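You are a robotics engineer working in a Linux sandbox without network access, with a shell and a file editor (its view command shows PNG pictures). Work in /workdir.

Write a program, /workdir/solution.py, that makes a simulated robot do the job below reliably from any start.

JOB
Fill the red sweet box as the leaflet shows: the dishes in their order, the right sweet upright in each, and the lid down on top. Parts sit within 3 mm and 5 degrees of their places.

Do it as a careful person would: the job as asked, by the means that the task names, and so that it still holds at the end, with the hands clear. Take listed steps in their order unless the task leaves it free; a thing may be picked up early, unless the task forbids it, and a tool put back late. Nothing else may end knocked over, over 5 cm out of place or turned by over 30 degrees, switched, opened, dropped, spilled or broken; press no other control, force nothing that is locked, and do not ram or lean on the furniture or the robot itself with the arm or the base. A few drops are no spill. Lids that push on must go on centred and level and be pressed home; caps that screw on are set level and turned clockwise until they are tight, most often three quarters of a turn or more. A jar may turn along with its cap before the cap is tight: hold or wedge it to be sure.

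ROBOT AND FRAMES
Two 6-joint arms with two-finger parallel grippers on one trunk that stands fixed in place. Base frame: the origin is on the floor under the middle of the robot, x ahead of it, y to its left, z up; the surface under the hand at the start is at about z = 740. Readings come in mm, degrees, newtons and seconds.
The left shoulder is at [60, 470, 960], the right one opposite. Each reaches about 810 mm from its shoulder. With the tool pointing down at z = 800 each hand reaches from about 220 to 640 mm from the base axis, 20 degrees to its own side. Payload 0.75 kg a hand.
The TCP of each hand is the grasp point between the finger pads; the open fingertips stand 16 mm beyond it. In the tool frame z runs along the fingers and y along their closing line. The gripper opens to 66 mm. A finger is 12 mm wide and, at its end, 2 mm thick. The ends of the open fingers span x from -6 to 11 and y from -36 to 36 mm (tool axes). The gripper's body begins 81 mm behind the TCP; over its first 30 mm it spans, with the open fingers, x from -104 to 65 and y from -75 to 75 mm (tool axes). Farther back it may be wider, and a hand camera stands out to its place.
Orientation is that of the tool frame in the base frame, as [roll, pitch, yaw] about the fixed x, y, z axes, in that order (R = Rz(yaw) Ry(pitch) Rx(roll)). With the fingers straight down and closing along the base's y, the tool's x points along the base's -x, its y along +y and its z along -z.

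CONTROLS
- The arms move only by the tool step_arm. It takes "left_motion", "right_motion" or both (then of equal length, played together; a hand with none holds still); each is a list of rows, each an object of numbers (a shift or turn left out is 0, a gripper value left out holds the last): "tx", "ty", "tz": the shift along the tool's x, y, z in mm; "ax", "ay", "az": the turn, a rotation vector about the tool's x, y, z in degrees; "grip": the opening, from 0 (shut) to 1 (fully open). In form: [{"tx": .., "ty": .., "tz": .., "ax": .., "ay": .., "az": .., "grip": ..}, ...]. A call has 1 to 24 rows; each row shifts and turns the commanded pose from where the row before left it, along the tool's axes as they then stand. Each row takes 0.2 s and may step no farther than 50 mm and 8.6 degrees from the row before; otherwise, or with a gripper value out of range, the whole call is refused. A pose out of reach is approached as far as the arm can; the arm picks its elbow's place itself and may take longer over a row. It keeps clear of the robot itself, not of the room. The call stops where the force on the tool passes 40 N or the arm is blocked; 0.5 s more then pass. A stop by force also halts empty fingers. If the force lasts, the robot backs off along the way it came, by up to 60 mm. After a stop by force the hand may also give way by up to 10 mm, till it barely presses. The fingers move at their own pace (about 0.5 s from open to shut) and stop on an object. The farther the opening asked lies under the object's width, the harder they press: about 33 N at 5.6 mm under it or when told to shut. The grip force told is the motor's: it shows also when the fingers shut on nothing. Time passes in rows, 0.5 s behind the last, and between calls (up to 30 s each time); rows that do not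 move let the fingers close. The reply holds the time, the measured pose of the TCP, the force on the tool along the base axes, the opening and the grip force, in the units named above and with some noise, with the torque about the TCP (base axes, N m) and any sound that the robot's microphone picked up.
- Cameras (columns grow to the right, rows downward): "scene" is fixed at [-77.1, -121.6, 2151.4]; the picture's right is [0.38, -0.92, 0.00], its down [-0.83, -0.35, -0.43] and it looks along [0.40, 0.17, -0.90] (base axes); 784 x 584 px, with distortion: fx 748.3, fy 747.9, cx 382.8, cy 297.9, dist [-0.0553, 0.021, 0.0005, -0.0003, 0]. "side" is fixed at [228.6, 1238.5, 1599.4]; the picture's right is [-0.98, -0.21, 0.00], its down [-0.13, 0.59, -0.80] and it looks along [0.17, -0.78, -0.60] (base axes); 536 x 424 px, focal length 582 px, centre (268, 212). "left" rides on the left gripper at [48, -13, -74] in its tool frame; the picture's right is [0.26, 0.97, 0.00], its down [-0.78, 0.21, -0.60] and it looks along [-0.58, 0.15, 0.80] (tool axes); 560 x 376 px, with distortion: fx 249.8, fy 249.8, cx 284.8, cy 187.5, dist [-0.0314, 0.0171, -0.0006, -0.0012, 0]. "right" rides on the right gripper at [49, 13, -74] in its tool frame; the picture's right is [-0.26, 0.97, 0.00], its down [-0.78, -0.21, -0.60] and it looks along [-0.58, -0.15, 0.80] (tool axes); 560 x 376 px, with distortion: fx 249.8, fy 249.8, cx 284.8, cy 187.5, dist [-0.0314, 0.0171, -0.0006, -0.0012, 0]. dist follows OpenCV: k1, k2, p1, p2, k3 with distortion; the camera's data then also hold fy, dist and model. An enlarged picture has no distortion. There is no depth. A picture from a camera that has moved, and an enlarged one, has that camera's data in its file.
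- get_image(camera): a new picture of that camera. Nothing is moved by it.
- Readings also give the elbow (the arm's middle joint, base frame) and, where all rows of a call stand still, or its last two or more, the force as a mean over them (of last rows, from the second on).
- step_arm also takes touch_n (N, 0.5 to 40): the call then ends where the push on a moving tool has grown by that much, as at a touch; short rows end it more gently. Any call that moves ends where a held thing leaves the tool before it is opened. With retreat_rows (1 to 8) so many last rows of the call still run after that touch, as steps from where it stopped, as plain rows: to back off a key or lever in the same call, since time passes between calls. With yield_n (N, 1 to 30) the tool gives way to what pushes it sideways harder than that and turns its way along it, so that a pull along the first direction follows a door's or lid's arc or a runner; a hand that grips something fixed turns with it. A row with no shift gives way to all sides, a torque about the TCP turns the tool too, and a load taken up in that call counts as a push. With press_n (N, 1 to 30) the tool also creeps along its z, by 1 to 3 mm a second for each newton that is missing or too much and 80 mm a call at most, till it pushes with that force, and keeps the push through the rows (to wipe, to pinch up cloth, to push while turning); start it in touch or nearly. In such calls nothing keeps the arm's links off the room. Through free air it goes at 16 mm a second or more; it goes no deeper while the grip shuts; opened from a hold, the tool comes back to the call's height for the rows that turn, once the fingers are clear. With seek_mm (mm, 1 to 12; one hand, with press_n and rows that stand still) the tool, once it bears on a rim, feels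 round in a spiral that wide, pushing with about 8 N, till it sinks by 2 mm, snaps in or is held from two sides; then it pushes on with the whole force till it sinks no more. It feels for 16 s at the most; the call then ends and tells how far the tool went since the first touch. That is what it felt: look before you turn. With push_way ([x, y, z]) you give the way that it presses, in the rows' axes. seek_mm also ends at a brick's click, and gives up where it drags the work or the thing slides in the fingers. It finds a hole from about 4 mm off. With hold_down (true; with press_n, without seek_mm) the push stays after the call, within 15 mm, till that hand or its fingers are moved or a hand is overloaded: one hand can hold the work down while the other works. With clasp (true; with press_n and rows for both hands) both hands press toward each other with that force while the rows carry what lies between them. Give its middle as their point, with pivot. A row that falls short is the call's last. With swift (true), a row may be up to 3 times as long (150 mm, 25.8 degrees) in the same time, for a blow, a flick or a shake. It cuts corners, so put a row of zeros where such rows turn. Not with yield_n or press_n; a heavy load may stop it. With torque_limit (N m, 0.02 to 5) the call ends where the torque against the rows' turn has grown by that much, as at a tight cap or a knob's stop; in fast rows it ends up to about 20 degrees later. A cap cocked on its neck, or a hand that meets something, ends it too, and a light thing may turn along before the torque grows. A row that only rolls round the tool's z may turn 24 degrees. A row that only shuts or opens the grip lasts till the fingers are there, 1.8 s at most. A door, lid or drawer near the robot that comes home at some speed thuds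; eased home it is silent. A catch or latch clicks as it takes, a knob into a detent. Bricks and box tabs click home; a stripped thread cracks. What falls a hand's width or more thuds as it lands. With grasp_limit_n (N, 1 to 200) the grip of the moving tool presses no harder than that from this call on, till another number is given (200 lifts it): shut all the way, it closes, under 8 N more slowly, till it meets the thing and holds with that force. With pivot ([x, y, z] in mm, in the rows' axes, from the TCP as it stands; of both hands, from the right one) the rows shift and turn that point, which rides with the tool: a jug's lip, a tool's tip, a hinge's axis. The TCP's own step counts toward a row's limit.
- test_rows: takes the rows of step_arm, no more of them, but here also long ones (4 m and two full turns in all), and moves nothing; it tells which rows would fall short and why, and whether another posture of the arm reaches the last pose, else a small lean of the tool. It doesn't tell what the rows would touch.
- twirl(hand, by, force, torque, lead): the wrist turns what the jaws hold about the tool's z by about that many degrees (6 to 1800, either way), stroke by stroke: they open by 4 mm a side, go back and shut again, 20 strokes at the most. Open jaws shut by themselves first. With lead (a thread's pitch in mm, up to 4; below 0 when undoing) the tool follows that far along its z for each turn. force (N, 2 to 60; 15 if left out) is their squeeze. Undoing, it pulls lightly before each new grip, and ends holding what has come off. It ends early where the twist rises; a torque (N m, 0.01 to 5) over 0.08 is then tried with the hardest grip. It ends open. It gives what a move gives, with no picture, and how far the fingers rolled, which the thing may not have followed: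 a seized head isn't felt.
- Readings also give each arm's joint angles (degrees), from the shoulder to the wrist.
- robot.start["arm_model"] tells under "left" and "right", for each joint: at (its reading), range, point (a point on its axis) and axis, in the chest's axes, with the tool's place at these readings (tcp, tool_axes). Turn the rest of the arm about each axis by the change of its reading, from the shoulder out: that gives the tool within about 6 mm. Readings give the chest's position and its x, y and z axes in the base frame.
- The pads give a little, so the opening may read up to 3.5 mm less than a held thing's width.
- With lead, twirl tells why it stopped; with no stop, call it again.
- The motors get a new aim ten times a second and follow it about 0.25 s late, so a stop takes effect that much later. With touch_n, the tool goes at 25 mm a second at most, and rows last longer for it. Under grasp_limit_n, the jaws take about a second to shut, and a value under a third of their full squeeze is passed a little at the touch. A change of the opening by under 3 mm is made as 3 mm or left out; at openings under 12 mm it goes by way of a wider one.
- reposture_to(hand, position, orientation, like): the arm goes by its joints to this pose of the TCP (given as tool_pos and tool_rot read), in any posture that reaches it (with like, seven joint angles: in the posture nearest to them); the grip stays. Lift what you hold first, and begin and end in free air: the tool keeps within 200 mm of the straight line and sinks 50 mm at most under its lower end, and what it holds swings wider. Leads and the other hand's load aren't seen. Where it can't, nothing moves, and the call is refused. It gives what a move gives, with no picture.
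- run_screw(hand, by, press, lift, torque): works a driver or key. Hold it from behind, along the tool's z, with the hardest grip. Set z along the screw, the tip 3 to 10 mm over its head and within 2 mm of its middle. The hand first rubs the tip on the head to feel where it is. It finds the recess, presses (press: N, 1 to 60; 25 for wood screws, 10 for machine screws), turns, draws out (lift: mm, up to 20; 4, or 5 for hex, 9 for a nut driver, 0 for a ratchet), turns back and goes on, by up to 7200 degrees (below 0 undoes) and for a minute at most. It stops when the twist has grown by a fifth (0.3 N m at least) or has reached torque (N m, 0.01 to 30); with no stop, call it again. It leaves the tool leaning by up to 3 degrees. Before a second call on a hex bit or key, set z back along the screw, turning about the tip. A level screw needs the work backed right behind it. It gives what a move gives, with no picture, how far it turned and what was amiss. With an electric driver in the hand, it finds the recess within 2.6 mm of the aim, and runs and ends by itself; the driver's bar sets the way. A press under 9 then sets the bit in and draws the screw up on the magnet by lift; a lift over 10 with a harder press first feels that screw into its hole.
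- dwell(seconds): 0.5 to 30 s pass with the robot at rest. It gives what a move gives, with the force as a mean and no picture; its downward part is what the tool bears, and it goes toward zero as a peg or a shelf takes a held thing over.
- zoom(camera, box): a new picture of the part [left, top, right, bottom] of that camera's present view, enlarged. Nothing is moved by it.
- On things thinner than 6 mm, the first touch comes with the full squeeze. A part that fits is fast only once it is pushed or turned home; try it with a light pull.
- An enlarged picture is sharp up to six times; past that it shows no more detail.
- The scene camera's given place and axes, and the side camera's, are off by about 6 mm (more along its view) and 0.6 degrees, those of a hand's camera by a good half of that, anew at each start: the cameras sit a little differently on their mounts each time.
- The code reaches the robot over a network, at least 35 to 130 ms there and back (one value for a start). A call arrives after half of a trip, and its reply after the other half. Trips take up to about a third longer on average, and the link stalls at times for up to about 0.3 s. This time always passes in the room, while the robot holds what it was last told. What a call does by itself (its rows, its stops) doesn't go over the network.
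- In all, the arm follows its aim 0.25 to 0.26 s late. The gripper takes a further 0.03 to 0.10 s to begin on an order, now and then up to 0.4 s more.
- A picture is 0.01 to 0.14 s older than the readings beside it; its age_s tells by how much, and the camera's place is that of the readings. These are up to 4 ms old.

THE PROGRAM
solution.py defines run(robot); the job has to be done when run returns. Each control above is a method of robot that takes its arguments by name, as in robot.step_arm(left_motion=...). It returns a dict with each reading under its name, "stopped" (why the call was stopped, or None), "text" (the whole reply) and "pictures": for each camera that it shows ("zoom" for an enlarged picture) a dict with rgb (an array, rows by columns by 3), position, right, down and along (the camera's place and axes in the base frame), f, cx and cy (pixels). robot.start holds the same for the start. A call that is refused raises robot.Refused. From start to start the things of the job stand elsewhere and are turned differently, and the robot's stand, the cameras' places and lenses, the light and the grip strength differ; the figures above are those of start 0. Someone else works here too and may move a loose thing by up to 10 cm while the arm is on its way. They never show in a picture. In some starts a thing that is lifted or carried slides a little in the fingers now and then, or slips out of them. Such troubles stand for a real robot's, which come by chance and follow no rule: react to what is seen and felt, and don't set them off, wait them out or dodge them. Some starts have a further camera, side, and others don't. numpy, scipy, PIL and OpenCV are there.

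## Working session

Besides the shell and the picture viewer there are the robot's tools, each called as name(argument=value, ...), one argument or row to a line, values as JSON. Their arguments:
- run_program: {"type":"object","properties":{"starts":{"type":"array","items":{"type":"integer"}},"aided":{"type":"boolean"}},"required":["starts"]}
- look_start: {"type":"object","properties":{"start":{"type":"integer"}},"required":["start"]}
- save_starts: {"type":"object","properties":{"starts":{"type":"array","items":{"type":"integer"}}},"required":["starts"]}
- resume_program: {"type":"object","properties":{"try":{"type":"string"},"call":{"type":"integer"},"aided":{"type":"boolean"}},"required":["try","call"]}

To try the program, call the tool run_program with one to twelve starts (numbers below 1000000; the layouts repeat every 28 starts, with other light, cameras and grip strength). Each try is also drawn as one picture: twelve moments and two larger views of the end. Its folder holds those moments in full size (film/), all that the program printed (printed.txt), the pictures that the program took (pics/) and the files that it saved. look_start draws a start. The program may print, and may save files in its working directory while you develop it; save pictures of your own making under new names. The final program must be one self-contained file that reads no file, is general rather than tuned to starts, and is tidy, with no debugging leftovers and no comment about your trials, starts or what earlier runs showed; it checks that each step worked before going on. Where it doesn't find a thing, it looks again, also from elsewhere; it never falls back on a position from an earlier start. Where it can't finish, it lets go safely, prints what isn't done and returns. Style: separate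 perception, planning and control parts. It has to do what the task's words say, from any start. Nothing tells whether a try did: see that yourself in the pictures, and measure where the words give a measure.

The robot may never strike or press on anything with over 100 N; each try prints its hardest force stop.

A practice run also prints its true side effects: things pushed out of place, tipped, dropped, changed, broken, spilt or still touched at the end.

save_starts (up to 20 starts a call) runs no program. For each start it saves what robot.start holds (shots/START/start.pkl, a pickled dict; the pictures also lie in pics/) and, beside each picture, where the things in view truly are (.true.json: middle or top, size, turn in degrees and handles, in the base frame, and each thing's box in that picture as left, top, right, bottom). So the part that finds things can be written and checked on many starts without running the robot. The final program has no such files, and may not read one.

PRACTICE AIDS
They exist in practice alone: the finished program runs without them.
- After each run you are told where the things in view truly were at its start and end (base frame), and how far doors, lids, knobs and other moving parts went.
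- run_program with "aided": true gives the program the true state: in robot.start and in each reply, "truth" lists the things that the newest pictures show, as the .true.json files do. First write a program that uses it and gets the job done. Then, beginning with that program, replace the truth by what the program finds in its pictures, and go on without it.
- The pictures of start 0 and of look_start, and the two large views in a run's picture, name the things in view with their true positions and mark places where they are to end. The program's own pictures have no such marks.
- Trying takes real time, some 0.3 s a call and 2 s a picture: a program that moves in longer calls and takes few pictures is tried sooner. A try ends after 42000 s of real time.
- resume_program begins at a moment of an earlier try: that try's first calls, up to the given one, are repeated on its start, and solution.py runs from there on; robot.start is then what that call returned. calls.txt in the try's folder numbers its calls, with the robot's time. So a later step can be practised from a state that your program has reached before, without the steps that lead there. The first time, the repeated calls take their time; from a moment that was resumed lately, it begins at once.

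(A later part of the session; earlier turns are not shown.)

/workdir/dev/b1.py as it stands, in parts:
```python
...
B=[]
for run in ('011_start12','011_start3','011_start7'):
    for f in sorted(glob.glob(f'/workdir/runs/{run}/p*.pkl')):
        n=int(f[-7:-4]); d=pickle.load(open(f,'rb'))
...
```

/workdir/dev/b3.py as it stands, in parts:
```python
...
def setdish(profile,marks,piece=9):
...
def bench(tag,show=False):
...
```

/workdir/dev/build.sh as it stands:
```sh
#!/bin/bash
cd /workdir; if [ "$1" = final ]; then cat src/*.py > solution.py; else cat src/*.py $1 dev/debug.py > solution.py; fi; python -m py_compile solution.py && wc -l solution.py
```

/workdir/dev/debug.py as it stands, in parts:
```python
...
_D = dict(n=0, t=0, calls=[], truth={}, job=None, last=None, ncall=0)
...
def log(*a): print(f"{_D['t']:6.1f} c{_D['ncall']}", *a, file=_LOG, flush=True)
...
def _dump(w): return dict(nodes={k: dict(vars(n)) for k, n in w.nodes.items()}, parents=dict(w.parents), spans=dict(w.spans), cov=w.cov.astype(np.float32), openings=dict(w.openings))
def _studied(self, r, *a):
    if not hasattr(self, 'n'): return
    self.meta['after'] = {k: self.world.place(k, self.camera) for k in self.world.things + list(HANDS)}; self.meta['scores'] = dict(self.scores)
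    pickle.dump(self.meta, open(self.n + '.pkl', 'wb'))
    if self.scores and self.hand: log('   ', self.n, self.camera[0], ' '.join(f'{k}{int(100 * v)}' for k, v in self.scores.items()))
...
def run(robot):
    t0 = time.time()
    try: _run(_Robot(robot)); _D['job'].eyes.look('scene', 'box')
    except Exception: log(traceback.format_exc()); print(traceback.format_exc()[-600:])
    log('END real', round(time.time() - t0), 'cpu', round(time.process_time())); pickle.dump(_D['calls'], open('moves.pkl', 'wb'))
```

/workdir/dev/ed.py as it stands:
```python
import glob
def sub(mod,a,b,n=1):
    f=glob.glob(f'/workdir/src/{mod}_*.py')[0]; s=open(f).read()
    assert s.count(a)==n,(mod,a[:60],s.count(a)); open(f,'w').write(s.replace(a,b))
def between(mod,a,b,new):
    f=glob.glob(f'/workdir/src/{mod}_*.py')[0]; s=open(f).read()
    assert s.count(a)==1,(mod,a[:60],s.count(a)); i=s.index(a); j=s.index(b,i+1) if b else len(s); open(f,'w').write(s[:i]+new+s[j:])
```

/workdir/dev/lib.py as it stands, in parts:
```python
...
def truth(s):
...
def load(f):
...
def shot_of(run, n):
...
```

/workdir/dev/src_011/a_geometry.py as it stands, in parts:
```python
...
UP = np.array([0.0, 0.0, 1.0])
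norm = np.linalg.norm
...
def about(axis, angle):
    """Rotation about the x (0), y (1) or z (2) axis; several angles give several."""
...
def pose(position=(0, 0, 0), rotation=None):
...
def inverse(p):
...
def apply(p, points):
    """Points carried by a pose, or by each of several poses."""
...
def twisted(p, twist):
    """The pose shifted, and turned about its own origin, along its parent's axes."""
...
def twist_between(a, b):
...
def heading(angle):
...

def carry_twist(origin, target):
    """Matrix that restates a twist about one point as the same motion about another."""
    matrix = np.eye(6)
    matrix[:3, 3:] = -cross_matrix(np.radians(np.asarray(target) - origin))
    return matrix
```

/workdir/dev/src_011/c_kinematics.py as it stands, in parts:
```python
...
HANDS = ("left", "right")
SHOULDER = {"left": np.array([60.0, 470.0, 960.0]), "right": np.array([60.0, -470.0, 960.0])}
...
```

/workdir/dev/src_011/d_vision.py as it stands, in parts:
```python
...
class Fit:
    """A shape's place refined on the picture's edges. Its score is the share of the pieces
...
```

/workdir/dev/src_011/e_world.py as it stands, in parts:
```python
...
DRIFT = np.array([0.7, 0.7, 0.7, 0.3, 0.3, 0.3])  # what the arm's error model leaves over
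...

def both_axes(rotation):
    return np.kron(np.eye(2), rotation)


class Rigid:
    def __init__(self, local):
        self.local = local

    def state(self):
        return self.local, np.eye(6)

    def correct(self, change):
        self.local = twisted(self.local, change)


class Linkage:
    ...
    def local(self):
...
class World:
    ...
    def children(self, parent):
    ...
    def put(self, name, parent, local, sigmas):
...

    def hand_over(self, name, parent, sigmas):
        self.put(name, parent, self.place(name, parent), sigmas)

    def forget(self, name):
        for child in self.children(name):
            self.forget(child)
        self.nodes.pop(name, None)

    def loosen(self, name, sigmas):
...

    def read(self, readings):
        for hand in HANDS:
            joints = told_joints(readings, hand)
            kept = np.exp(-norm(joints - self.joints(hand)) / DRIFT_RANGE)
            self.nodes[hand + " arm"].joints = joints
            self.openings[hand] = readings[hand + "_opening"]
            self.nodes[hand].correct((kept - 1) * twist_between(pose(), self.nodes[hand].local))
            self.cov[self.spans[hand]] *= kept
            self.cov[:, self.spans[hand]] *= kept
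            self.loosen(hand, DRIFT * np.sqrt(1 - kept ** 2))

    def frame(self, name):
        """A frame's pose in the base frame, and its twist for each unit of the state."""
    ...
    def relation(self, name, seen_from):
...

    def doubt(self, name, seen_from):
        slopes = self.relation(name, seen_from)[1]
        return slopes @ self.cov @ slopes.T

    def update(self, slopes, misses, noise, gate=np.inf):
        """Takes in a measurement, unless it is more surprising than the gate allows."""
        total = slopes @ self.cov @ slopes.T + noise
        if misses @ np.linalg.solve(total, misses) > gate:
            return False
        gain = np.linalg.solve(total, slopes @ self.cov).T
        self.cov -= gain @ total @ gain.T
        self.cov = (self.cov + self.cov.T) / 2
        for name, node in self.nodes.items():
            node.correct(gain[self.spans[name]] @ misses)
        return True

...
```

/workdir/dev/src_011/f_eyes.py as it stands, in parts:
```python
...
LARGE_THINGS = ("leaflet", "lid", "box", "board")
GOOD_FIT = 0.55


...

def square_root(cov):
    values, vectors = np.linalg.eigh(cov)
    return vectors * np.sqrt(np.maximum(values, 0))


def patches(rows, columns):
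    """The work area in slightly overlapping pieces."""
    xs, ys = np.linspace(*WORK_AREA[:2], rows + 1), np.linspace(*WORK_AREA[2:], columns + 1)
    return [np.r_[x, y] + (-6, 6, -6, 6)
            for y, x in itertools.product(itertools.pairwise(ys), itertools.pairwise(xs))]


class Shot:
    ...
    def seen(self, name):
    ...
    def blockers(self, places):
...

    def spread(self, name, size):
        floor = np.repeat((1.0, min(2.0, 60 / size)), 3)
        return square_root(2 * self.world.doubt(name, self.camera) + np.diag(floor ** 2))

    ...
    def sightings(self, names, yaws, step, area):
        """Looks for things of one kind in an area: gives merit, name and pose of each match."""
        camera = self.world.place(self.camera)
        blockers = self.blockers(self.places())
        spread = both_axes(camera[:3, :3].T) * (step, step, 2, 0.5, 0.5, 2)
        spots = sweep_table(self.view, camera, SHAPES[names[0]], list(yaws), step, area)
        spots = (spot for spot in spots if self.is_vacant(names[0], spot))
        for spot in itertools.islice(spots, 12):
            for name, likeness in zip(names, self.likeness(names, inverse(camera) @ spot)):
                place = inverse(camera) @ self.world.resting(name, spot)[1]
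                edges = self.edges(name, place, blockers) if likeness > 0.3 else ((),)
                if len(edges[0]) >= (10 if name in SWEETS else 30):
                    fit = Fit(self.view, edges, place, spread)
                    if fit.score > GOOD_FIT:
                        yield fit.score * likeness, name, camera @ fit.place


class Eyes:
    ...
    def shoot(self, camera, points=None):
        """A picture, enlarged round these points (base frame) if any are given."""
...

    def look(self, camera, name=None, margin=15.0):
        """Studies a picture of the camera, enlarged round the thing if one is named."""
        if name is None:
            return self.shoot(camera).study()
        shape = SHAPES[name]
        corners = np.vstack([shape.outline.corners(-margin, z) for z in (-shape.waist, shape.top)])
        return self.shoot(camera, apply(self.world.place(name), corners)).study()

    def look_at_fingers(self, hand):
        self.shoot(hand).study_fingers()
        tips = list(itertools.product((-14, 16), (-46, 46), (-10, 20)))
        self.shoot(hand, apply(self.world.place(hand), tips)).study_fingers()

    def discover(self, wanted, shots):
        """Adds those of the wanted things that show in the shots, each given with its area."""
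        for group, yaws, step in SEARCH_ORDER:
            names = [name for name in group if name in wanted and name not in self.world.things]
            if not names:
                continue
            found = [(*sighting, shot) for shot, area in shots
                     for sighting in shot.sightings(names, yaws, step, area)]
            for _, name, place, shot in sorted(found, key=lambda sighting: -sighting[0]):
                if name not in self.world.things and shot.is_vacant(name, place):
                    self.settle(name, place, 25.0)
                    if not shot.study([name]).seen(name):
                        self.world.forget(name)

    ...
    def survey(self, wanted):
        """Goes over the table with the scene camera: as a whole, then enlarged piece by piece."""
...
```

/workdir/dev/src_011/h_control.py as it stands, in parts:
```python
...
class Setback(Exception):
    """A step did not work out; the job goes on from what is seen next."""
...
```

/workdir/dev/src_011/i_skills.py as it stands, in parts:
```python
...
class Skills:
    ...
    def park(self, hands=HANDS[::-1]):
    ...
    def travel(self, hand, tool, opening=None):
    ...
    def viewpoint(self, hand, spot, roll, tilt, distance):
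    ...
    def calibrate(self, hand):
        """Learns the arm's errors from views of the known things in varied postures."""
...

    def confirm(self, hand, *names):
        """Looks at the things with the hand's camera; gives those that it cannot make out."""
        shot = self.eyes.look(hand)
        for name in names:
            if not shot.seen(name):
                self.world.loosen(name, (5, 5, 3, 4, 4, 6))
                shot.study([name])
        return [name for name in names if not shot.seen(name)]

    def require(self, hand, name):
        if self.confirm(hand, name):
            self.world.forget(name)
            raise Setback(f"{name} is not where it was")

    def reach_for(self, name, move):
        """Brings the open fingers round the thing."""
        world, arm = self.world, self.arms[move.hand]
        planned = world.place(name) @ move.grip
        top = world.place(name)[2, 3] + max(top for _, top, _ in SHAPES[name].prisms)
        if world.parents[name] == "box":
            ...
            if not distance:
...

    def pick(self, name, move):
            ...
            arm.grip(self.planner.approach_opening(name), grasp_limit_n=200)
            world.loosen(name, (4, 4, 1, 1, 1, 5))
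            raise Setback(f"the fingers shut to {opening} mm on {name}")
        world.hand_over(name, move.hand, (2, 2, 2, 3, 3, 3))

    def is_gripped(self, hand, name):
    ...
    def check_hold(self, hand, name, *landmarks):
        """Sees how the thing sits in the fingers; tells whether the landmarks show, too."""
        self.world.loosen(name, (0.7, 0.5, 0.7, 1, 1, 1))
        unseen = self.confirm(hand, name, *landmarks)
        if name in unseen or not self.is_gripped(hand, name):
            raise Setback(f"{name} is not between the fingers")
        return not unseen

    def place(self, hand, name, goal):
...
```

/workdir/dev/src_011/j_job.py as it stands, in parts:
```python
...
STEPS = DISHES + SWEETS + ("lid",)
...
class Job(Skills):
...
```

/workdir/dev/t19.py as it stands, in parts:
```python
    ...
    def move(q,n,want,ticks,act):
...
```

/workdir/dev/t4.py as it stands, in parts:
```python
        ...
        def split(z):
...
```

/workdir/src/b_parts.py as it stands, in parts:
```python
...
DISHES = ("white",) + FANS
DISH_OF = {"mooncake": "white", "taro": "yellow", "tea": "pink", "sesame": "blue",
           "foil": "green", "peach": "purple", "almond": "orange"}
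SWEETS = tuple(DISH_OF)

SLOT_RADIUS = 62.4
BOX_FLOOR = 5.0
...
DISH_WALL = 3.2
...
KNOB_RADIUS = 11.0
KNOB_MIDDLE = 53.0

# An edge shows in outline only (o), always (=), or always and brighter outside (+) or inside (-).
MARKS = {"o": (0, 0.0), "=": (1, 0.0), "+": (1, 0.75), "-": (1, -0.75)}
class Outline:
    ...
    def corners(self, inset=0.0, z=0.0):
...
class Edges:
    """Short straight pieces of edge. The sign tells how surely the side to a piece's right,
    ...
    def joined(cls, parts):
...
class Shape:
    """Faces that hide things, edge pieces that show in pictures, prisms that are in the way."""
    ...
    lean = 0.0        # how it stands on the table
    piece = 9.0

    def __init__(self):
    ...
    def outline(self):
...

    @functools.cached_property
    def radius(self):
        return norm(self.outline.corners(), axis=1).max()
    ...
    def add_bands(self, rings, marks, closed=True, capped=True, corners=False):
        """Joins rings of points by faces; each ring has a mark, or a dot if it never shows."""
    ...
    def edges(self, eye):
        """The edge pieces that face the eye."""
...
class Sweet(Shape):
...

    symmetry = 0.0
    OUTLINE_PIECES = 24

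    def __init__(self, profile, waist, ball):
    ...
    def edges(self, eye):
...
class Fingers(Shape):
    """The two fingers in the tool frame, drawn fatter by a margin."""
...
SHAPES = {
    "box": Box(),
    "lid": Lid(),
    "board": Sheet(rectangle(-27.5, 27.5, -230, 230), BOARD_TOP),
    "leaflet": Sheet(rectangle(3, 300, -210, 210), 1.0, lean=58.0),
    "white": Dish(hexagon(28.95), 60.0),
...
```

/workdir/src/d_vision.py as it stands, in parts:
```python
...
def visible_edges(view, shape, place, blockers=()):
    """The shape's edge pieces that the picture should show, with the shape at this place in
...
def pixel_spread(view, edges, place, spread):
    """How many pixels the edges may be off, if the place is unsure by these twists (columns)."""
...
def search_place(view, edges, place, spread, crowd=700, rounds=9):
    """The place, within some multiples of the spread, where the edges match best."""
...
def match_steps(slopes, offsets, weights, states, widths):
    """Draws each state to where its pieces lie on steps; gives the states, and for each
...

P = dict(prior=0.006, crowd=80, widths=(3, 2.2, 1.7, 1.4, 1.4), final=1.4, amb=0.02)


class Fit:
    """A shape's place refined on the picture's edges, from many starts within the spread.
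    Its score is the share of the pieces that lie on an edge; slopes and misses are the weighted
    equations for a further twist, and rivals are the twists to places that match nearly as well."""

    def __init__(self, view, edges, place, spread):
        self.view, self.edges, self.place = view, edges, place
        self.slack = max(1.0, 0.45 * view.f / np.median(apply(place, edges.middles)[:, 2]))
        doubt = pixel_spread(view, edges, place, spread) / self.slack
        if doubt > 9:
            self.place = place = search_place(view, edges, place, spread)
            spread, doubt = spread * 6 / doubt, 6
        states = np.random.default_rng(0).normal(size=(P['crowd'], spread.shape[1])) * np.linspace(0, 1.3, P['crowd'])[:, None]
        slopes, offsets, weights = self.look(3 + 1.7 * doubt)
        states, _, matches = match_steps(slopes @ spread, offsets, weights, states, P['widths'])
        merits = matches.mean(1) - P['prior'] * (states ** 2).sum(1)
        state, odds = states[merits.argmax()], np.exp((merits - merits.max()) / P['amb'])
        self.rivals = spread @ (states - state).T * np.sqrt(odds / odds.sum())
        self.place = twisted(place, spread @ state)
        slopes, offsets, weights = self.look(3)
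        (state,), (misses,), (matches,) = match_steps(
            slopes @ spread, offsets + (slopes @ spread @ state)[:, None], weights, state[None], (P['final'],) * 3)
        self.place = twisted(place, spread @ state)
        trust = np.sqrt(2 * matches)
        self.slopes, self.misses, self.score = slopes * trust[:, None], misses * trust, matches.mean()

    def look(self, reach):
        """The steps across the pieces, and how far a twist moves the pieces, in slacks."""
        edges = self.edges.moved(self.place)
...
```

View /workdir/dev/m1.png

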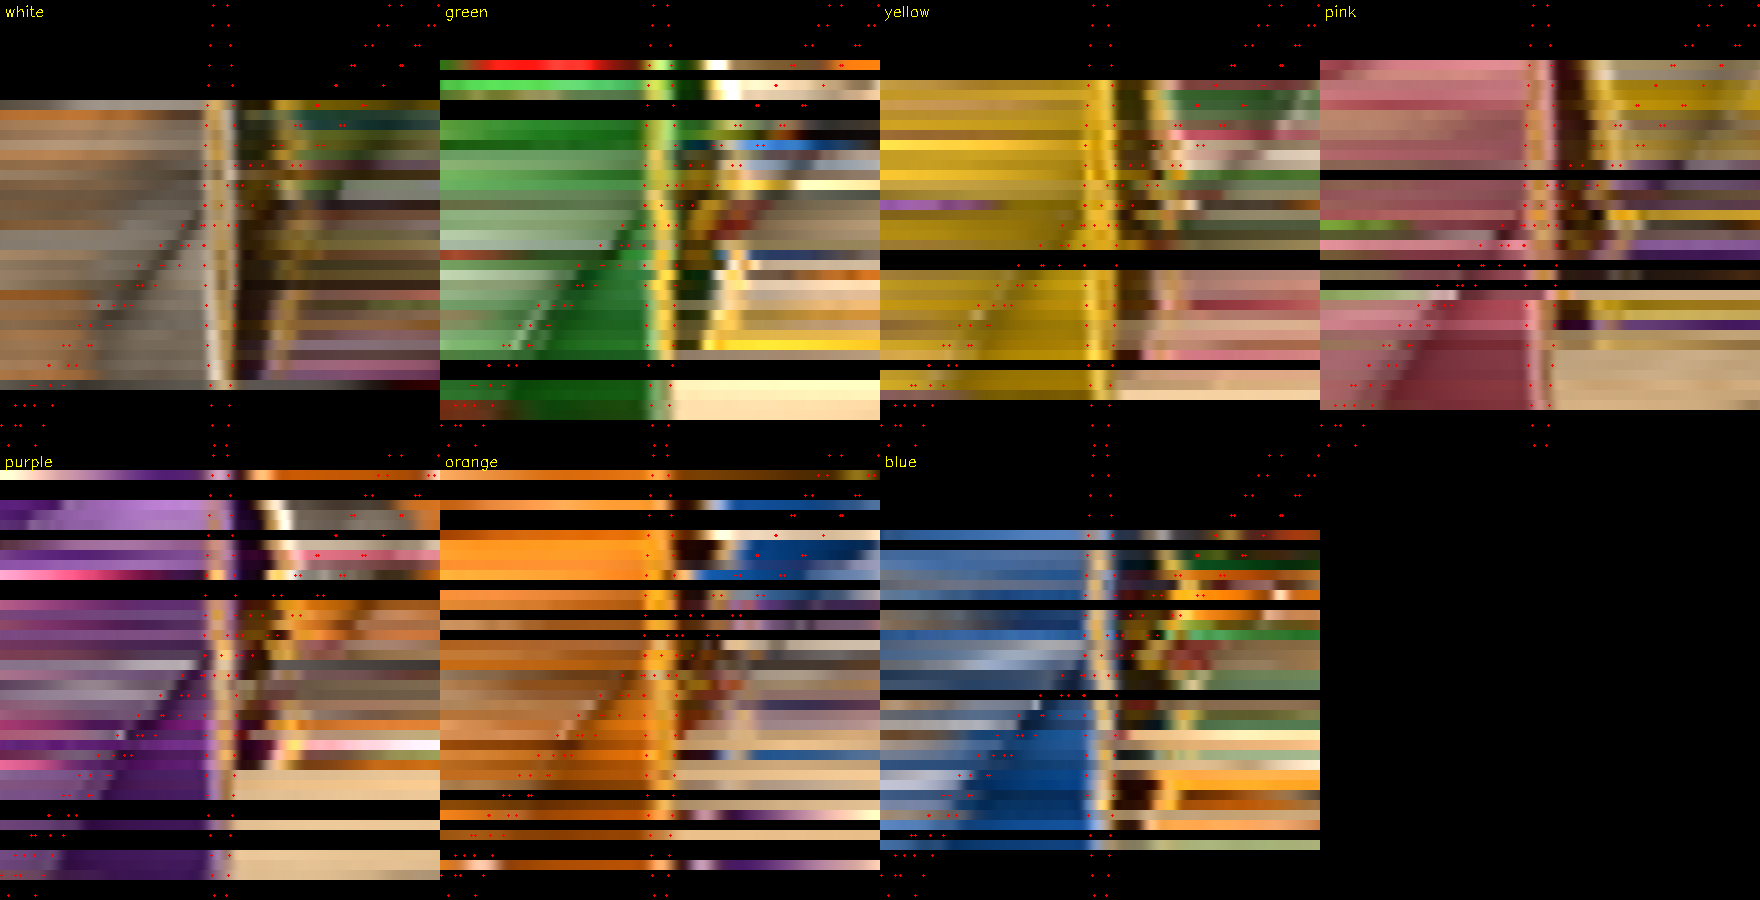

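```bash
cd /workdir/dev && cat > b5.py <<'EOF'
from b3 import *
import lib
MARKS['m']=(1,-.4); MARKS['O']=(0,.6)
fl=((1.5,0),(.2,1.5),(0,25),(3.2,25),(3.0,5.6),(4.85,3.4)); setdish(fl,'..m+=='); bench('base',True)
for k,vs in dict(prior=(.002,.012),crowd=(250,),widths=((2.2,1.7,1.4,1.,1.),(4,3,2.5,2,2)),final=(1,2)).items():
    o=P[k]
    for v in vs: P[k]=v; bench(f'{k} {v}')
    P[k]=o
for c in (.07,.16): lib.CLEAR_STEP=c; bench(f'clear {c}')
lib.CLEAR_STEP=.11
for z in (25.4,25.8): setdish(((1.5,0),(.2,1.5),(0,z),(3.2,z),(3.0,5.6),(4.85,3.4)),'..m+=='); bench(f'z {z}')
EOF
python b5.py
```

```text
base                         n109 bad   6 xy 0.86 z 0.17+-0.79 tilt 0.64/1.60 score 0.66 min 0.54 riv 0.7/1.5 4ms
[(2, 'yellow', [1.5, 3.5, 0.2, 0.6]), (30, 'orange', [1.7, 0.8, 0.8, 0.7]), (43, 'purple', [2.2, 1.6, 0.2, 0.7]), (45, 'purple', [1.9, 0.9, 0.1, 0.6]), (59, 'orange', [-2.9, 0.3, 0.2, 0.5]), (60, 'green', [-0.1, 3.1, -0.2, 0.5])]
prior 0.002                  n109 bad   6 xy 0.88 z 0.17+-0.79 tilt 0.65/1.60 score 0.66 min 0.54 riv 0.7/1.6 4ms
prior 0.012                  n109 bad   6 xy 0.86 z 0.18+-0.79 tilt 0.64/1.61 score 0.66 min 0.54 riv 0.7/1.6 4ms
crowd 250                    n109 bad   5 xy 0.85 z 0.17+-0.73 tilt 0.66/1.60 score 0.66 min 0.55 riv 0.7/1.5 7ms
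widths (2.2, 1.7, 1.4, 1.0, 1.0) n109 bad   8 xy 0.88 z 0.21+-0.89 tilt 0.63/1.73 score 0.66 min 0.51 riv 0.7/2.0 4ms
widths (4, 3, 2.5, 2, 2)     n109 bad   6 xy 0.86 z 0.24+-0.77 tilt 0.64/1.59 score 0.66 min 0.55 riv 0.7/1.3 4ms
final 1                      n109 bad   7 xy 0.87 z 0.13+-0.80 tilt 0.66/1.79 score 0.61 min 0.47 riv 0.7/1.4 4ms
final 2                      n109 bad   6 xy 0.85 z 0.21+-0.78 tilt 0.67/1.55 score 0.70 min 0.60 riv 0.7/1.5 4ms
clear 0.07                   n109 bad   8 xy 0.89 z 0.09+-0.87 tilt 0.64/1.70 score 0.72 min 0.57 riv 0.7/1.8 4ms
clear 0.16                   n109 bad   6 xy 0.87 z 0.19+-0.78 tilt 0.68/1.57 score 0.59 min 0.47 riv 0.7/1.5 4ms
z 25.4                       n109 bad   5 xy 0.87 z -0.20+-0.79 tilt 0.68/1.67 score 0.65 min 0.53 riv 0.7/1.7 4ms
z 25.8                       n109 bad   8 xy 0.88 z -0.55+-0.82 tilt 0.75/1.60 score 0.65 min 0.52 riv 0.8/1.7 4ms
```

```bash
cd /workdir/dev && cat > e.py <<'EOF'
from ed import *
between('b','# An edge shows in outline only','\n\nclass Outline','''# An edge shows in outline only (o) or always (=); it may be brighter outside (+) or inside (-, ~).
MARKS = {"o": (0, 0.0), "=": (1, 0.0), "+": (1, 0.75), "-": (1, -0.75), "~": (1, -0.35)}
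''')
between('b','        profile = ((1.5, 0), (0.2, 1.5)','        self.prisms = [(outline, 25.6','''        profile = ((1.5, 0), (0.2, 1.5), (0, 25.2), (DISH_WALL, 25.2), (3.0, 5.6), (4.85, 3.4))
        self.add_bands([outline.corners(inset, z) for inset, z in profile], "..~+==")
''')
EOF
python e.py; cat > b6.py <<'EOF'
# scores of present and absent things
from lib import *
rng=np.random.default_rng(0); R=collections.defaultdict(list)
for run in ('011_start12','011_start3','011_start7'):
    for f in sorted(glob.glob(f'/workdir/runs/{run}/p*.pkl'))[::2]:
        s=shot_of(run,int(f[-7:-4])); d=s.meta
        if 'after' not in d: continue
        pl={k:p for k,p in d['after'].items() if k in SHAPES}; bl=s.blockers(pl)
        for k,sc in d['scores'].items():
            if k in HANDS:
                p=d['after'][k]; R['fingers',1].append((Fit(s.view,visible_edges(s.view,Fingers(66),p),p,np.eye(6)).score,0,0)); continue
            if sc<.7: continue
            kind=('dish' if k in DISHES else k)+('' if s.world.parents.get(k) is None else '/box' if s.world.parents[k]=='box' else '/held')
            e=s.edges(k,pl[k],bl); a=min(2,60/SHAPES[k].radius)
            if len(e)<(8 if k in SWEETS else 14): continue
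            q=pl[k]@pose(heading(rng.uniform(0,360))*rng.uniform(25,50),about(2,rng.uniform(-25,25))); e2=s.edges(k,q,bl)
            if len(e2)<(8 if k in SWEETS else 14): continue
            S=np.diag([1,1,1,a,a,a])
            R[kind,int(bool(s.hand))].append((Fit(s.view,e,pl[k],S*1.5).score,Fit(s.view,e2,q,S).score,Fit(s.view,e2,q,S*3).score))
for k,v in sorted(R.items()):
    v=np.array(v); print(k,len(v),'true',np.percentile(v[:,0],(0,10,50)),'absent',np.percentile(v[:,1],(50,90,100)),'wide',np.percentile(v[:,2],(50,90,100)))
EOF
python b6.py
```

```text
('almond', 0) 5 true [0.33 0.39 0.57] absent [0.01 0.16 0.18] wide [0.05 0.18 0.2 ]
('almond', 1) 14 true [0.39 0.43 0.57] absent [0.07 0.17 0.23] wide [0.13 0.24 0.47]
('almond/box', 1) 5 true [0.35 0.4  0.56] absent [0.21 0.39 0.43] wide [0.29 0.46 0.47]
('almond/held', 1) 2 true [0.63 0.63 0.66] absent [0.33 0.46 0.5 ] wide [0.54 0.58 0.59]
('board', 0) 15 true [0.53 0.58 0.66] absent [0.06 0.1  0.13] wide [0.1  0.2  0.29]
('board', 1) 27 true [0.56 0.62 0.71] absent [0.07 0.13 0.22] wide [0.11 0.23 0.74]
('box', 0) 16 true [0.48 0.49 0.56] absent [0.04 0.08 0.14] wide [0.05 0.09 0.18]
('box', 1) 130 true [0.46 0.56 0.67] absent [0.07 0.15 0.31] wide [0.11 0.25 0.48]
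('dish', 0) 13 true [0.49 0.54 0.62] absent [0.04 0.06 0.07] wide [0.05 0.08 0.09]
('dish', 1) 81 true [0.37 0.48 0.57] absent [0.06 0.13 0.27] wide [0.14 0.28 0.53]
('dish/box', 0) 7 true [0.58 0.6  0.66] absent [0.06 0.12 0.15] wide [0.17 0.27 0.33]
('dish/box', 1) 264 true [0.39 0.53 0.66] absent [0.1  0.2  0.39] wide [0.18 0.37 0.83]
('dish/held', 1) 41 true [0.39 0.46 0.57] absent [0.08 0.16 0.3 ] wide [0.17 0.29 0.65]
('fingers', 1) 12 true [0.89 0.93 0.96] absent [0. 0. 0.] wide [0. 0. 0.]
('foil', 0) 1 true [0.82 0.82 0.82] absent [0.1 0.1 0.1] wide [0.15 0.15 0.15]
('foil', 1) 18 true [0.61 0.66 0.83] absent [0.15 0.21 0.23] wide [0.2  0.29 0.3 ]
('foil/box', 1) 1 true [0.57 0.57 0.57] absent [0.19 0.19 0.19] wide [0.3 0.3 0.3]
('leaflet', 0) 13 true [0.6  0.66 0.83] absent [0.09 0.17 0.21] wide [0.14 0.21 0.3 ]
('leaflet', 1) 10 true [0.69 0.79 0.87] absent [0.14 0.22 0.44] wide [0.23 0.29 0.64]
('lid', 0) 16 true [0.79 0.8  0.84] absent [0.08 0.13 0.17] wide [0.09 0.15 0.17]
('lid', 1) 28 true [0.65 0.7  0.8 ] absent [0.13 0.25 0.4 ] wide [0.19 0.33 0.48]
('lid/box', 1) 1 true [0.83 0.83 0.83] absent [0.25 0.25 0.25] wide [0.26 0.26 0.26]
('lid/held', 1) 2 true [0.84 0.84 0.84] absent [0.11 0.12 0.12] wide [0.17 0.18 0.18]
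('mooncake', 0) 3 true [0.84 0.85 0.86] absent [0.04 0.09 0.11] wide [0.11 0.13 0.14]
('mooncake', 1) 12 true [0.54 0.57 0.78] absent [0.1  0.15 0.22] wide [0.15 0.27 0.33]
('mooncake/box', 1) 9 true [0.59 0.59 0.71] absent [0.2  0.26 0.31] wide [0.4  0.53 0.61]
('mooncake/held', 1) 2 true [0.48 0.49 0.54] absent [0.2  0.26 0.27] wide [0.35 0.37 0.37]
('peach', 0) 3 true [0.83 0.83 0.84] absent [0.06 0.11 0.13] wide [0.1  0.14 0.14]
('peach', 1) 19 true [0.42 0.59 0.63] absent [0.12 0.18 0.24] wide [0.2  0.25 0.35]
('peach/box', 1) 9 true [0.52 0.58 0.71] absent [0.22 0.25 0.26] wide [0.3  0.36 0.45]
('peach/held', 1) 3 true [0.61 0.61 0.64] absent [0.23 0.25 0.25] wide [0.32 0.67 0.76]
('sesame', 0) 3 true [0.61 0.62 0.65] absent [0.02 0.03 0.03] wide [0.03 0.06 0.06]
('sesame', 1) 2 true [0.63 0.63 0.64] absent [0.13 0.22 0.24] wide [0.14 0.23 0.25]
('sesame/box', 1) 5 true [0.47 0.49 0.63] absent [0.21 0.33 0.38] wide [0.25 0.34 0.39]
('sesame/held', 1) 3 true [0.67 0.68 0.74] absent [0.19 0.23 0.24] wide [0.25 0.28 0.29]
('taro', 0) 3 true [0.75 0.75 0.76] absent [0.04 0.09 0.1 ] wide [0.1  0.11 0.12]
('taro', 1) 4 true [0.59 0.6  0.71] absent [0.06 0.08 0.09] wide [0.08 0.15 0.17]
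('taro/box', 1) 3 true [0.83 0.83 0.84] absent [0.25 0.3  0.31] wide [0.37 0.52 0.55]
('taro/held', 1) 2 true [0.64 0.64 0.66] absent [0.16 0.16 0.16] wide [0.41 0.46 0.47]
('tea', 0) 3 true [0.72 0.72 0.73] absent [0.06 0.1  0.1 ] wide [0.16 0.18 0.19]
('tea', 1) 21 true [0.69 0.73 0.83] absent [0.11 0.28 0.36] wide [0.19 0.35 0.45]
('tea/box', 1) 5 true [0.5  0.51 0.63] absent [0.09 0.27 0.32] wide [0.19 0.38 0.49]
('tea/held', 1) 2 true [0.55 0.56 0.6 ] absent [0.22 0.27 0.29] wide [0.34 0.36 0.37]
```

```bash
cd /workdir/dev && cat > b7.py <<'EOF'
from lib import *
L=collections.defaultdict(list)
for f in sorted(glob.glob(f'/workdir/runs/{sys.argv[1]}*/p*.pkl')):
    d=pickle.load(open(f,'rb'))
    if 'after' not in d or d['camera']=='scene': continue
    for k in SWEETS:
        if k in d['scores'] and k in d['before']['parents'] and norm(d['after'][k][:3,3])<175 and abs(d['after'][k][0,3])<40:
            par=d['before']['parents'][k]; L[k,0 if par is None else 2 if par=='box' else 1].append(f.split('start')[1].split('/')[0]+'/'+f[-7:-4])
print(' '.join(f'{L[k,j][i]}:{k}' for j,i in ((0,-1),(1,0),(1,-1),(2,0)) for k in SWEETS))
EOF
python crop.py 011 7 270 $(python b7.py 011_start12) fit
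```

```text
(no output)
```

View /workdir/dev/m1.png

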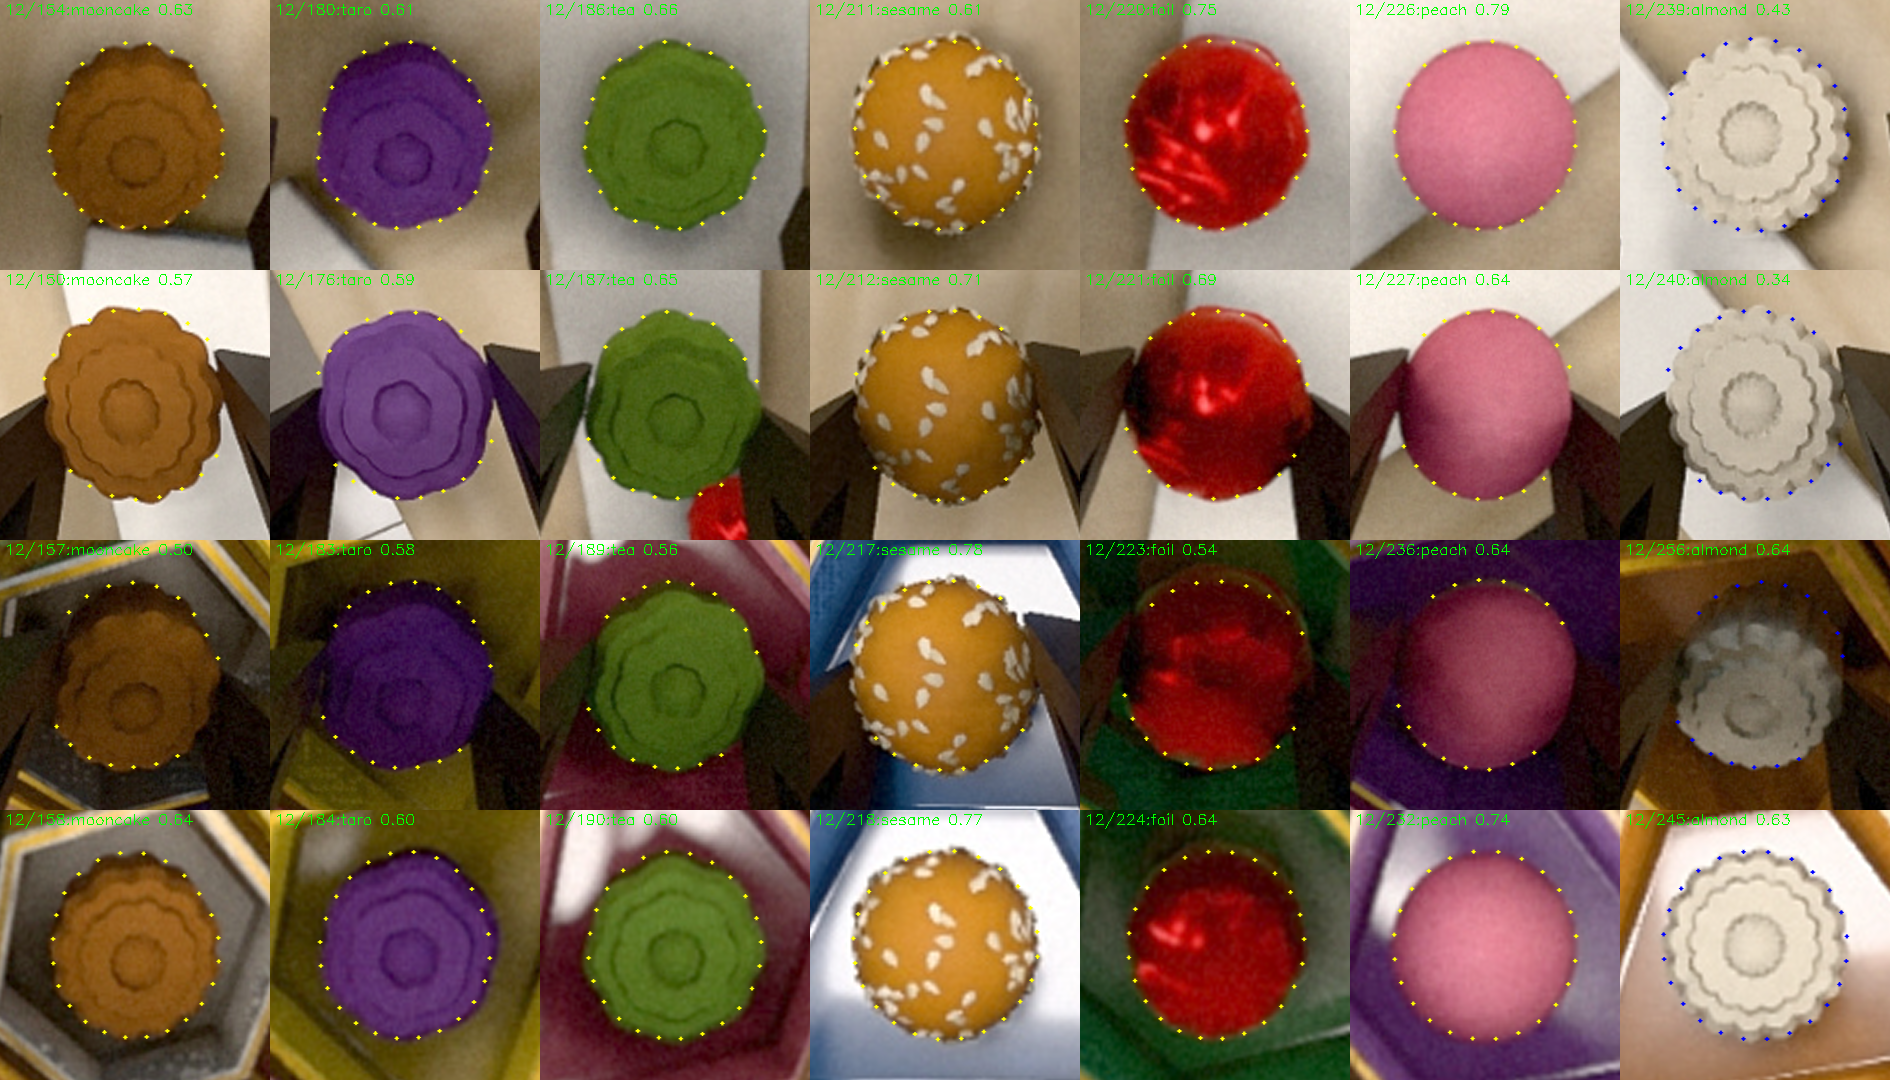

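```bash
cd /workdir/dev && cat > e.py <<'EOF'
from ed import *
between('d','P = dict(prior','    def look(self, reach):','''class Fit:
    """A shape's place refined on the picture's edges, from many starts within the spread.
    Its score is the share of the pieces that lie on an edge; slopes and misses are the weighted
    equations for a further twist; rivals are the twists to places that match nearly as well."""

    STARTS = np.random.default_rng(0).normal(size=(150, 6)) * np.linspace(0, 1.3, 150)[:, None]

    def __init__(self, view, edges, place, spread, roughness=Shape.roughness):
        self.view, self.edges, self.place = view, edges, place
        self.slack = max(1.0, roughness * view.f / np.median(apply(place, edges.middles)[:, 2]))
        doubt = pixel_spread(view, edges, place, spread) / self.slack
        if doubt > 9:
            self.place = place = search_place(view, edges, place, spread)
            spread, doubt = square_root(np.linalg.inv(np.linalg.inv(spread @ spread.T + 1e-4 * np.eye(6)) + np.eye(6) / 4)), 5
        slopes, offsets, weights = self.look(3 + 1.7 * doubt)
        states, _, matches = match_steps(slopes @ spread, offsets, weights, self.STARTS, (3, 2.2, 1.7, 1.5, 1.5))
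        merits = matches.mean(1) - 0.006 * (states ** 2).sum(1)
        state, odds = states[merits.argmax()], np.exp((merits - merits.max()) / 0.02)
        self.rivals = spread @ (states - state).T * np.sqrt(odds / odds.sum())
        self.place = twisted(place, spread @ state)
        slopes, offsets, weights = self.look(3.5)
        (state,), (misses,), (matches,) = match_steps(
            slopes @ spread, offsets + (slopes @ spread @ state)[:, None], weights, state[None], (1.5,) * 3)
        self.place = twisted(place, spread @ state)
        trust = np.sqrt(2 * matches)
        self.slopes, self.misses, self.score = slopes * trust[:, None], misses * trust, matches.mean()

''')
between('f','def square_root','def patches','')
sub('a','def carry_twist','''def square_root(cov):
    values, vectors = np.linalg.eigh(cov)
    return vectors * np.sqrt(np.maximum(values, 0))


def both_axes(rotation):
    return np.kron(np.eye(2), rotation)


def carry_twist''')
between('e','def both_axes','class Rigid','')
sub('b','''    piece = 9.0
''','''    piece = 9.0       # length of its edge pieces
    roughness = 0.45  # how far its true edges stray from them
''')
sub('b','''    symmetry = 0.0
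''','''    symmetry = 0.0
    roughness = 0.7
''')
sub('e','''    def read(self, readings):''','''    def freedom(self, name):
        """The twists (columns) by which a thing typically strays when it is nudged."""
        if self.parents[name] in HANDS:
            turns = (0, 0, 0) if name in BALLS else (0.4, 3, 0.2)
            return carry_twist(PINCH, self.nodes[name].local[:3, 3]) * (1, 0.15, 1, *turns)
        if name in SWEETS:
            return np.diag((1, 1, 0.3, 0, 0, 0) if name in BALLS else (1, 1, 0.3, 1, 1, 0))
        rocks = 1.0 if self.parents[name] else 0.0 if name in ("box", "board") else 0.2
        return np.diag(np.r_[1, 1, rocks, np.array((rocks, rocks, 1)) * 60 / SHAPES[name].radius])

    def nudge(self, name, size):
        freedom = self.freedom(name) * size
        self.cov[self.spans[name], self.spans[name]] += freedom @ freedom.T

    def pin(self, name, local, sigmas):
        """Takes in that a thing has about this pose in its parent's frame."""
        place, slopes = self.relation(name, self.parents[name])
        self.update(slopes, twist_between(place, local), np.diag(np.square(sigmas)))

    def is_firm(self, name):
        return self.cov.diagonal()[self.spans[name]].max() < 0.7

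    def read(self, readings):''')
sub('b','SWEETS = tuple(DISH_OF)\n','SWEETS = tuple(DISH_OF)\nBALLS = ("sesame", "foil", "peach")\n')
sub('b','KNOB_MIDDLE = 53.0\n','KNOB_MIDDLE = 53.0\nPINCH = np.array([3.2, 0.0, 14.0])  # where the fingers meet first, in the tool frame\n')
sub('f','GOOD_FIT = 0.55\n','GOOD_FIT = 0.34\nSURE_FIT = 0.5\n')
between('f','    def spread(self, name, size):','    @functools.cached_property\n    def wood','''    def spread(self, name, nudge=0.0):
        """The twists by which a thing may be off its expected place, if it was nudged that much."""
        slopes = self.world.relation(name, self.camera)[1]
        cov = 2 * slopes @ self.world.cov @ slopes.T + np.diag(np.repeat((0.7, 0.4), 3) ** 2)
        if nudge:
            freedom = slopes[:, self.world.spans[name]] @ self.world.freedom(name) * nudge
            cov += freedom @ freedom.T
        return square_root(cov)

    def take_in(self, name, fit, coarseness=1.0, gate=np.inf):
        """Hands a fit to the filter, with the errors that all its edges have in common."""
        place, slopes = self.world.relation(name, self.camera)
        points = apply(fit.place, fit.edges.middles)
        middle, size = points.mean(0), max(norm(points.std(0)), 3.0)
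        across = coarseness * np.hypot(0.15, 0.25 * norm(middle) / self.view.f)
        common = np.c_[np.diag(np.repeat((across, np.degrees(across / size)), 3)),
                       np.r_[middle * across / size, 0, 0, 0]]
        basis, rows = np.linalg.qr(fit.slopes)
        common = rows @ np.c_[carry_twist(middle, fit.place[:3, 3]) @ common, fit.rivals]
        misses = rows @ twist_between(place, fit.place) + basis.T @ fit.misses
        return self.world.update(rows @ slopes, misses, np.eye(6) + common @ common.T, gate)

    def study_fingers(self):
        shape, place = Fingers(self.world.openings[self.hand]), self.world.place(self.hand, self.camera)
        fit = Fit(self.view, visible_edges(self.view, shape, place), place, self.spread(self.hand))
        if fit.score > SURE_FIT:
            self.take_in(self.hand, fit)
        self.scores[self.hand] = fit.score

    def joint_edges(self, anchor, names, blockers):
        """The visible edges of several things, in the frame of one of them."""
        return Edges.joined([self.edges(name, self.world.place(name, self.camera), blockers)
                             .moved(self.world.place(name, anchor)) for name in names])

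    def align(self):
        """Finds the camera's place from all things at once, where it is still unsure."""
        places = self.places()
        blockers = self.blockers(places)
        counts = {name: len(self.edges(name, place, blockers)) for name, place in places.items()
                  if self.world.parents[name] not in HANDS}
        if sum(counts.values()) < 40:
            return
        anchor = max(counts, key=counts.get)
        edges, spread = self.joint_edges(anchor, counts, blockers), self.spread(anchor)
        if pixel_spread(self.view, edges, places[anchor], spread) > 10:
            fit = Fit(self.view, edges, places[anchor], spread)
            if fit.score > GOOD_FIT:
                self.take_in(anchor, fit, coarseness=8.0)

    def track(self, name, blockers, keenly):
        """Finds a thing where it is expected, or else close by."""
        shape, place = SHAPES[name], self.world.place(name, self.camera)
        dishes = [dish for dish in self.world.children(name) if dish in DISHES and self.world.is_firm(dish)]
        edges = self.joint_edges(name, [name] + dishes, blockers)
        if len(edges) < (8 if name in SWEETS else 14):
            return
        if np.median(apply(place, edges.middles)[:, 2]) > (1.6 if self.hand else 3.0) * self.view.f:
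            return
        fit = Fit(self.view, edges, place, self.spread(name), shape.roughness)
        if fit.score < SURE_FIT and (keenly or len(edges) > 0.5 * len(shape.edges(inverse(place)[:3, 3]))):
            moved = Fit(self.view, edges, place, self.spread(name, 4), shape.roughness)
            if moved.score > max(fit.score, GOOD_FIT) + 0.1:
                fit = moved
                self.world.nudge(name, 4)
        self.scores[name] = fit.score
        coarseness = 1.0 if name in DISHES + ("box", "lid") else 2.0
        if self.seen(name) and not self.take_in(name, fit, coarseness, gate=30) and fit.score > SURE_FIT:
            self.world.nudge(name, 1.5)
            if self.hand:
                self.world.loosen(self.hand, DRIFT)
            self.take_in(name, fit, coarseness, gate=60)

    def study(self, *focus, alone=False):
        """Refines the places of the known things, and of the camera with them."""
        if self.hand and not alone:
            self.align()
        places = self.places()
        blockers = self.blockers(places)
        for name in sorted(places, key=lambda n: (n != "box", n in SWEETS, n in ("board", "leaflet"),
                                                  norm(places[n][:3, 3]) / SHAPES[n].radius)):
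            if (name in focus or not alone) and self.world.parents[name] in (None, "box", self.hand):
                self.track(name, blockers, name in focus)
        return self

''')
sub('f','''if likeness > 0.3 else ((),)
                if len(edges[0]) >= (10 if name in SWEETS else 30):
                    fit = Fit(self.view, edges, place, spread)''','''if likeness > 0.3 else ()
                if len(edges) >= (10 if name in SWEETS else 30):
                    fit = Fit(self.view, edges, place, spread, SHAPES[name].roughness)''')
between('f','    def look(self, camera, name=None','    def look_at_fingers','''    def look(self, camera, *focus):
        return self.shoot(camera).study(*focus)

    def look_closely(self, camera, name, margin=15.0):
        """Studies a picture that is enlarged round the thing."""
        shape = SHAPES[name]
        corners = np.vstack([shape.outline.corners(-margin, z) for z in (-shape.waist, shape.top)])
        return self.shoot(camera, apply(self.world.place(name), corners)).study(name)

''')
sub('f','shot.study([name]).seen','shot.study(name, alone=True).seen')
between('e','    def doubt(self','    def update(','')
between('i','    def confirm(self','    def reach_for','''    def require(self, hand, name):
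        if not self.eyes.look(hand, name).seen(name):
            self.world.forget(name)
            raise Setback(f"{name} is not where it was")

''')
sub('i','''        world.hand_over(name, move.hand, (2, 2, 2, 3, 3, 3))
''','''        stray = twist_between(pose(), world.place(name, move.hand) @ move.grip) * (1, 0, 1, 0, 1, 0)
        world.put(name, move.hand, twisted(pose(), stray) @ inverse(move.grip), (0.3,) * 6)
        world.nudge(name, 1.0)
''')
between('e','    def hand_over(','    def forget(','')
sub('i','''        self.world.loosen(name, (0.7, 0.5, 0.7, 1, 1, 1))
        unseen = self.confirm(hand, name, *landmarks)
        if name in unseen or not self.is_gripped(hand, name):
            raise Setback(f"{name} is not between the fingers")
        return not unseen
''','''        self.world.nudge(name, 0.5)
        shot = self.eyes.look(hand, name, *landmarks)
        if not (shot.seen(name) and self.is_gripped(hand, name)):
            raise Setback(f"{name} is not between the fingers")
        return all(shot.seen(landmark) for landmark in landmarks)
''')
sub('i','world.loosen(name, (4, 4, 1, 1, 1, 5))','world.nudge(name, 4)')
s=open('debug.py').read().replace("eyes.look('scene', 'box')","eyes.look_closely('scene', 'box')").replace("def _studied(self, r, *a):","def _studied(self, r, *a, **k):"); open('debug.py','w').write(s)
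EOF
python e.py; cat > x.py <<'EOF'


def run(robot):
    job = Job(robot); job.survey()
    for hand in HANDS[::-1]: job.calibrate(hand)
    w = job.world
    for name in sorted(SWEETS + ('lid',), key=lambda n: w.place(n)[1, 3]):
        spot = w.place(name)[:3, 3] + UP * 50 * (name == 'lid'); hand = HANDS[int(spot[1] < 0)]
        for roll, tilt, dist in ((0, 0, 80), (-100, 15, 70), (100, 15, 70), (0, -38, 110)):
            job.travel(hand, job.viewpoint(hand, spot, roll, tilt, dist), 66)
            job.eyes.look(hand, name)
            job.eyes.shoot(hand, spot + np.array(list(itertools.product((-22, 22), repeat=3)))).study(name)
            log('VIEW', name, roll, tilt, _D['n'])
    job.park()
EOF
./build.sh dev/x.py; cat t13.py; python - <<'EOF'
from lib import *
for s in range(20):
    T=truth(s); print(s, [(k,T[k]['tilt']) for k in T if T[k].get('tilt',0) and k in SHAPES and k!='leaflet'], [(k,int(min(norm((np.array(T[k]['centre'])-SHOULDER[h])[:2]) for h in HANDS))) for k in T if k in STEPS and min(norm((np.array(T[k]['centre'])-SHOULDER[h])[:2]) for h in HANDS)>650])
EOF
```

```text
1959 solution.py
from lib import *
import os
def world_for(s):
    W=World(); st=start(s); W.read(st); T=truth(s)
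    f=f'/workdir/dev/fix{s}.pkl'
    if not os.path.exists(f):
        v=View(st['pictures']['scene']); W.put("scene camera", None, v.told_pose, (7, 7, 14, 0.6, 0.6, 0.6)); E=Eyes.__new__(Eyes); E.world=W
        E.discover(LARGE_THINGS,[(Shot(W,'scene',v),WORK_AREA)]); d=np.r_[np.array(T["box"]["centre"][:2])-W.place("box")[:2,3],0] if "box" in W.things else 0
        pickle.dump({k:shifted(W.place(k),d) for k in ('board','leaflet') if k in W.things},open(f,'wb'))
    F=pickle.load(open(f,'rb'))
    if 'board' not in F:
        if s<28: return world_for(s+28)
        F['board']=pose((350,-140,740))
    for k,p in F.items(): W.put(k,None,p,[1]*6)
    for k,t in T.items():
        if k!='board': W.put(k,None,W.resting(k,SHAPES[k].standing(*t['centre'][:2],t['yaw']))[1],[1]*6)
    return W
def goals(W):
    B=W.place('box'); first=min(range(6),key=lambda k:abs(wrap(yaw_of(B)+90-60*k-120))); G={'white':pose(UP*BOX_FLOOR)}
    for i,c in enumerate(FANS): G[c]=slot_pose(first+i)
    for s,d in DISH_OF.items(): G[s]=shifted(G[d],UP*(DISH_FLOOR+SHAPES[s].waist))
    G['lid']=pose(UP*BOX_FLANGE); return {k:Goal('box',g) for k,g in G.items()}
if __name__=='__main__':
  for s in map(int,sys.argv[1:]):
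    W=world_for(s); P=Planner(W); t0=time.time(); line=f"{s} D={[int(norm((W.place('box')[:3,3]-SHOULDER[h])[:2])) for h in HANDS]} "
    for k,g in goals(W).items():
        if k not in W.things: line+=k+'? '; W.put(k,*g,[1]*6); continue
        sh,gain=P.box_shift('left',510); D=norm((W.place('box')[:3,3]-SHOULDER['left'])[:2])
        if k!='lid' and D>540 and (gain>60 or D-gain<530 or (gain>15 and P.next_move(k,g).cost>8)):
            n,m=P.box_handle(sh); line+=f'[{n}{m.cost:.0f} {norm(sh):.0f}>{D-gain:.0f}] '
            if n: W.nodes['box'].local=shifted(W.place('box'),sh)
        line+=k[:3]+':'
        for i in range(3):
            m=P.next_move(k,g)
            if m.hand is None: line+='XXX'; W.put(k,*g,[1]*6); break
            c,j,d=P.place_costs(m.hand,k,m.goal,m.grip)
            line+=f"{m.hand[0].upper()}{int(round(np.degrees(np.arcsin(m.grip[2,0]))))}"+(f"({m.cost:.0f})" if m.cost>4 else '')+(f"d{d[c.argmin()]:.0f}" if d[c.argmin()]>3 else ''); W.put(k,*m.goal,[1]*6)
            if m.goal is g: break
        line+=' '
    print(line,round(time.time()-t0),flush=True)
0 [('foil', 25), ('peach', 18)] [('mooncake', 718)]
1 [('foil', 17), ('peach', 23)] [('purple', 689)]
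2 [('mooncake', 16), ('taro', 14), ('foil', 9), ('peach', 22)] [('purple', 691)]
3 [('mooncake', 20), ('taro', 13), ('peach', 19)] [('green', 671)]
4 [('peach', 18)] [('purple', 710), ('tea', 675)]
5 [] [('mooncake', 654)]
6 [('tea', 12)] [('green', 654), ('purple', 672)]
7 [('mooncake', 13), ('tea', 15), ('foil', 20)] []
8 [('mooncake', 16), ('tea', 13), ('sesame', 14)] []
9 [('mooncake', 20), ('peach', 26)] []
10 [('mooncake', 14), ('taro', 14)] [('lid', 683)]
11 [('mooncake', 13), ('tea', 14), ('taro', 14)] [('green', 667)]
12 [('almond', 15)] []
13 [('tea', 13), ('foil', 17)] []
14 [] []
15 [('tea', 15), ('almond', 16)] [('purple', 695)]
16 [('mooncake', 17)] [('purple', 674)]
17 [('tea', 17)] [('purple', 704)]
18 [('taro', 21), ('foil', 21), ('peach', 17)] []
19 [('sesame', 102)] []
```

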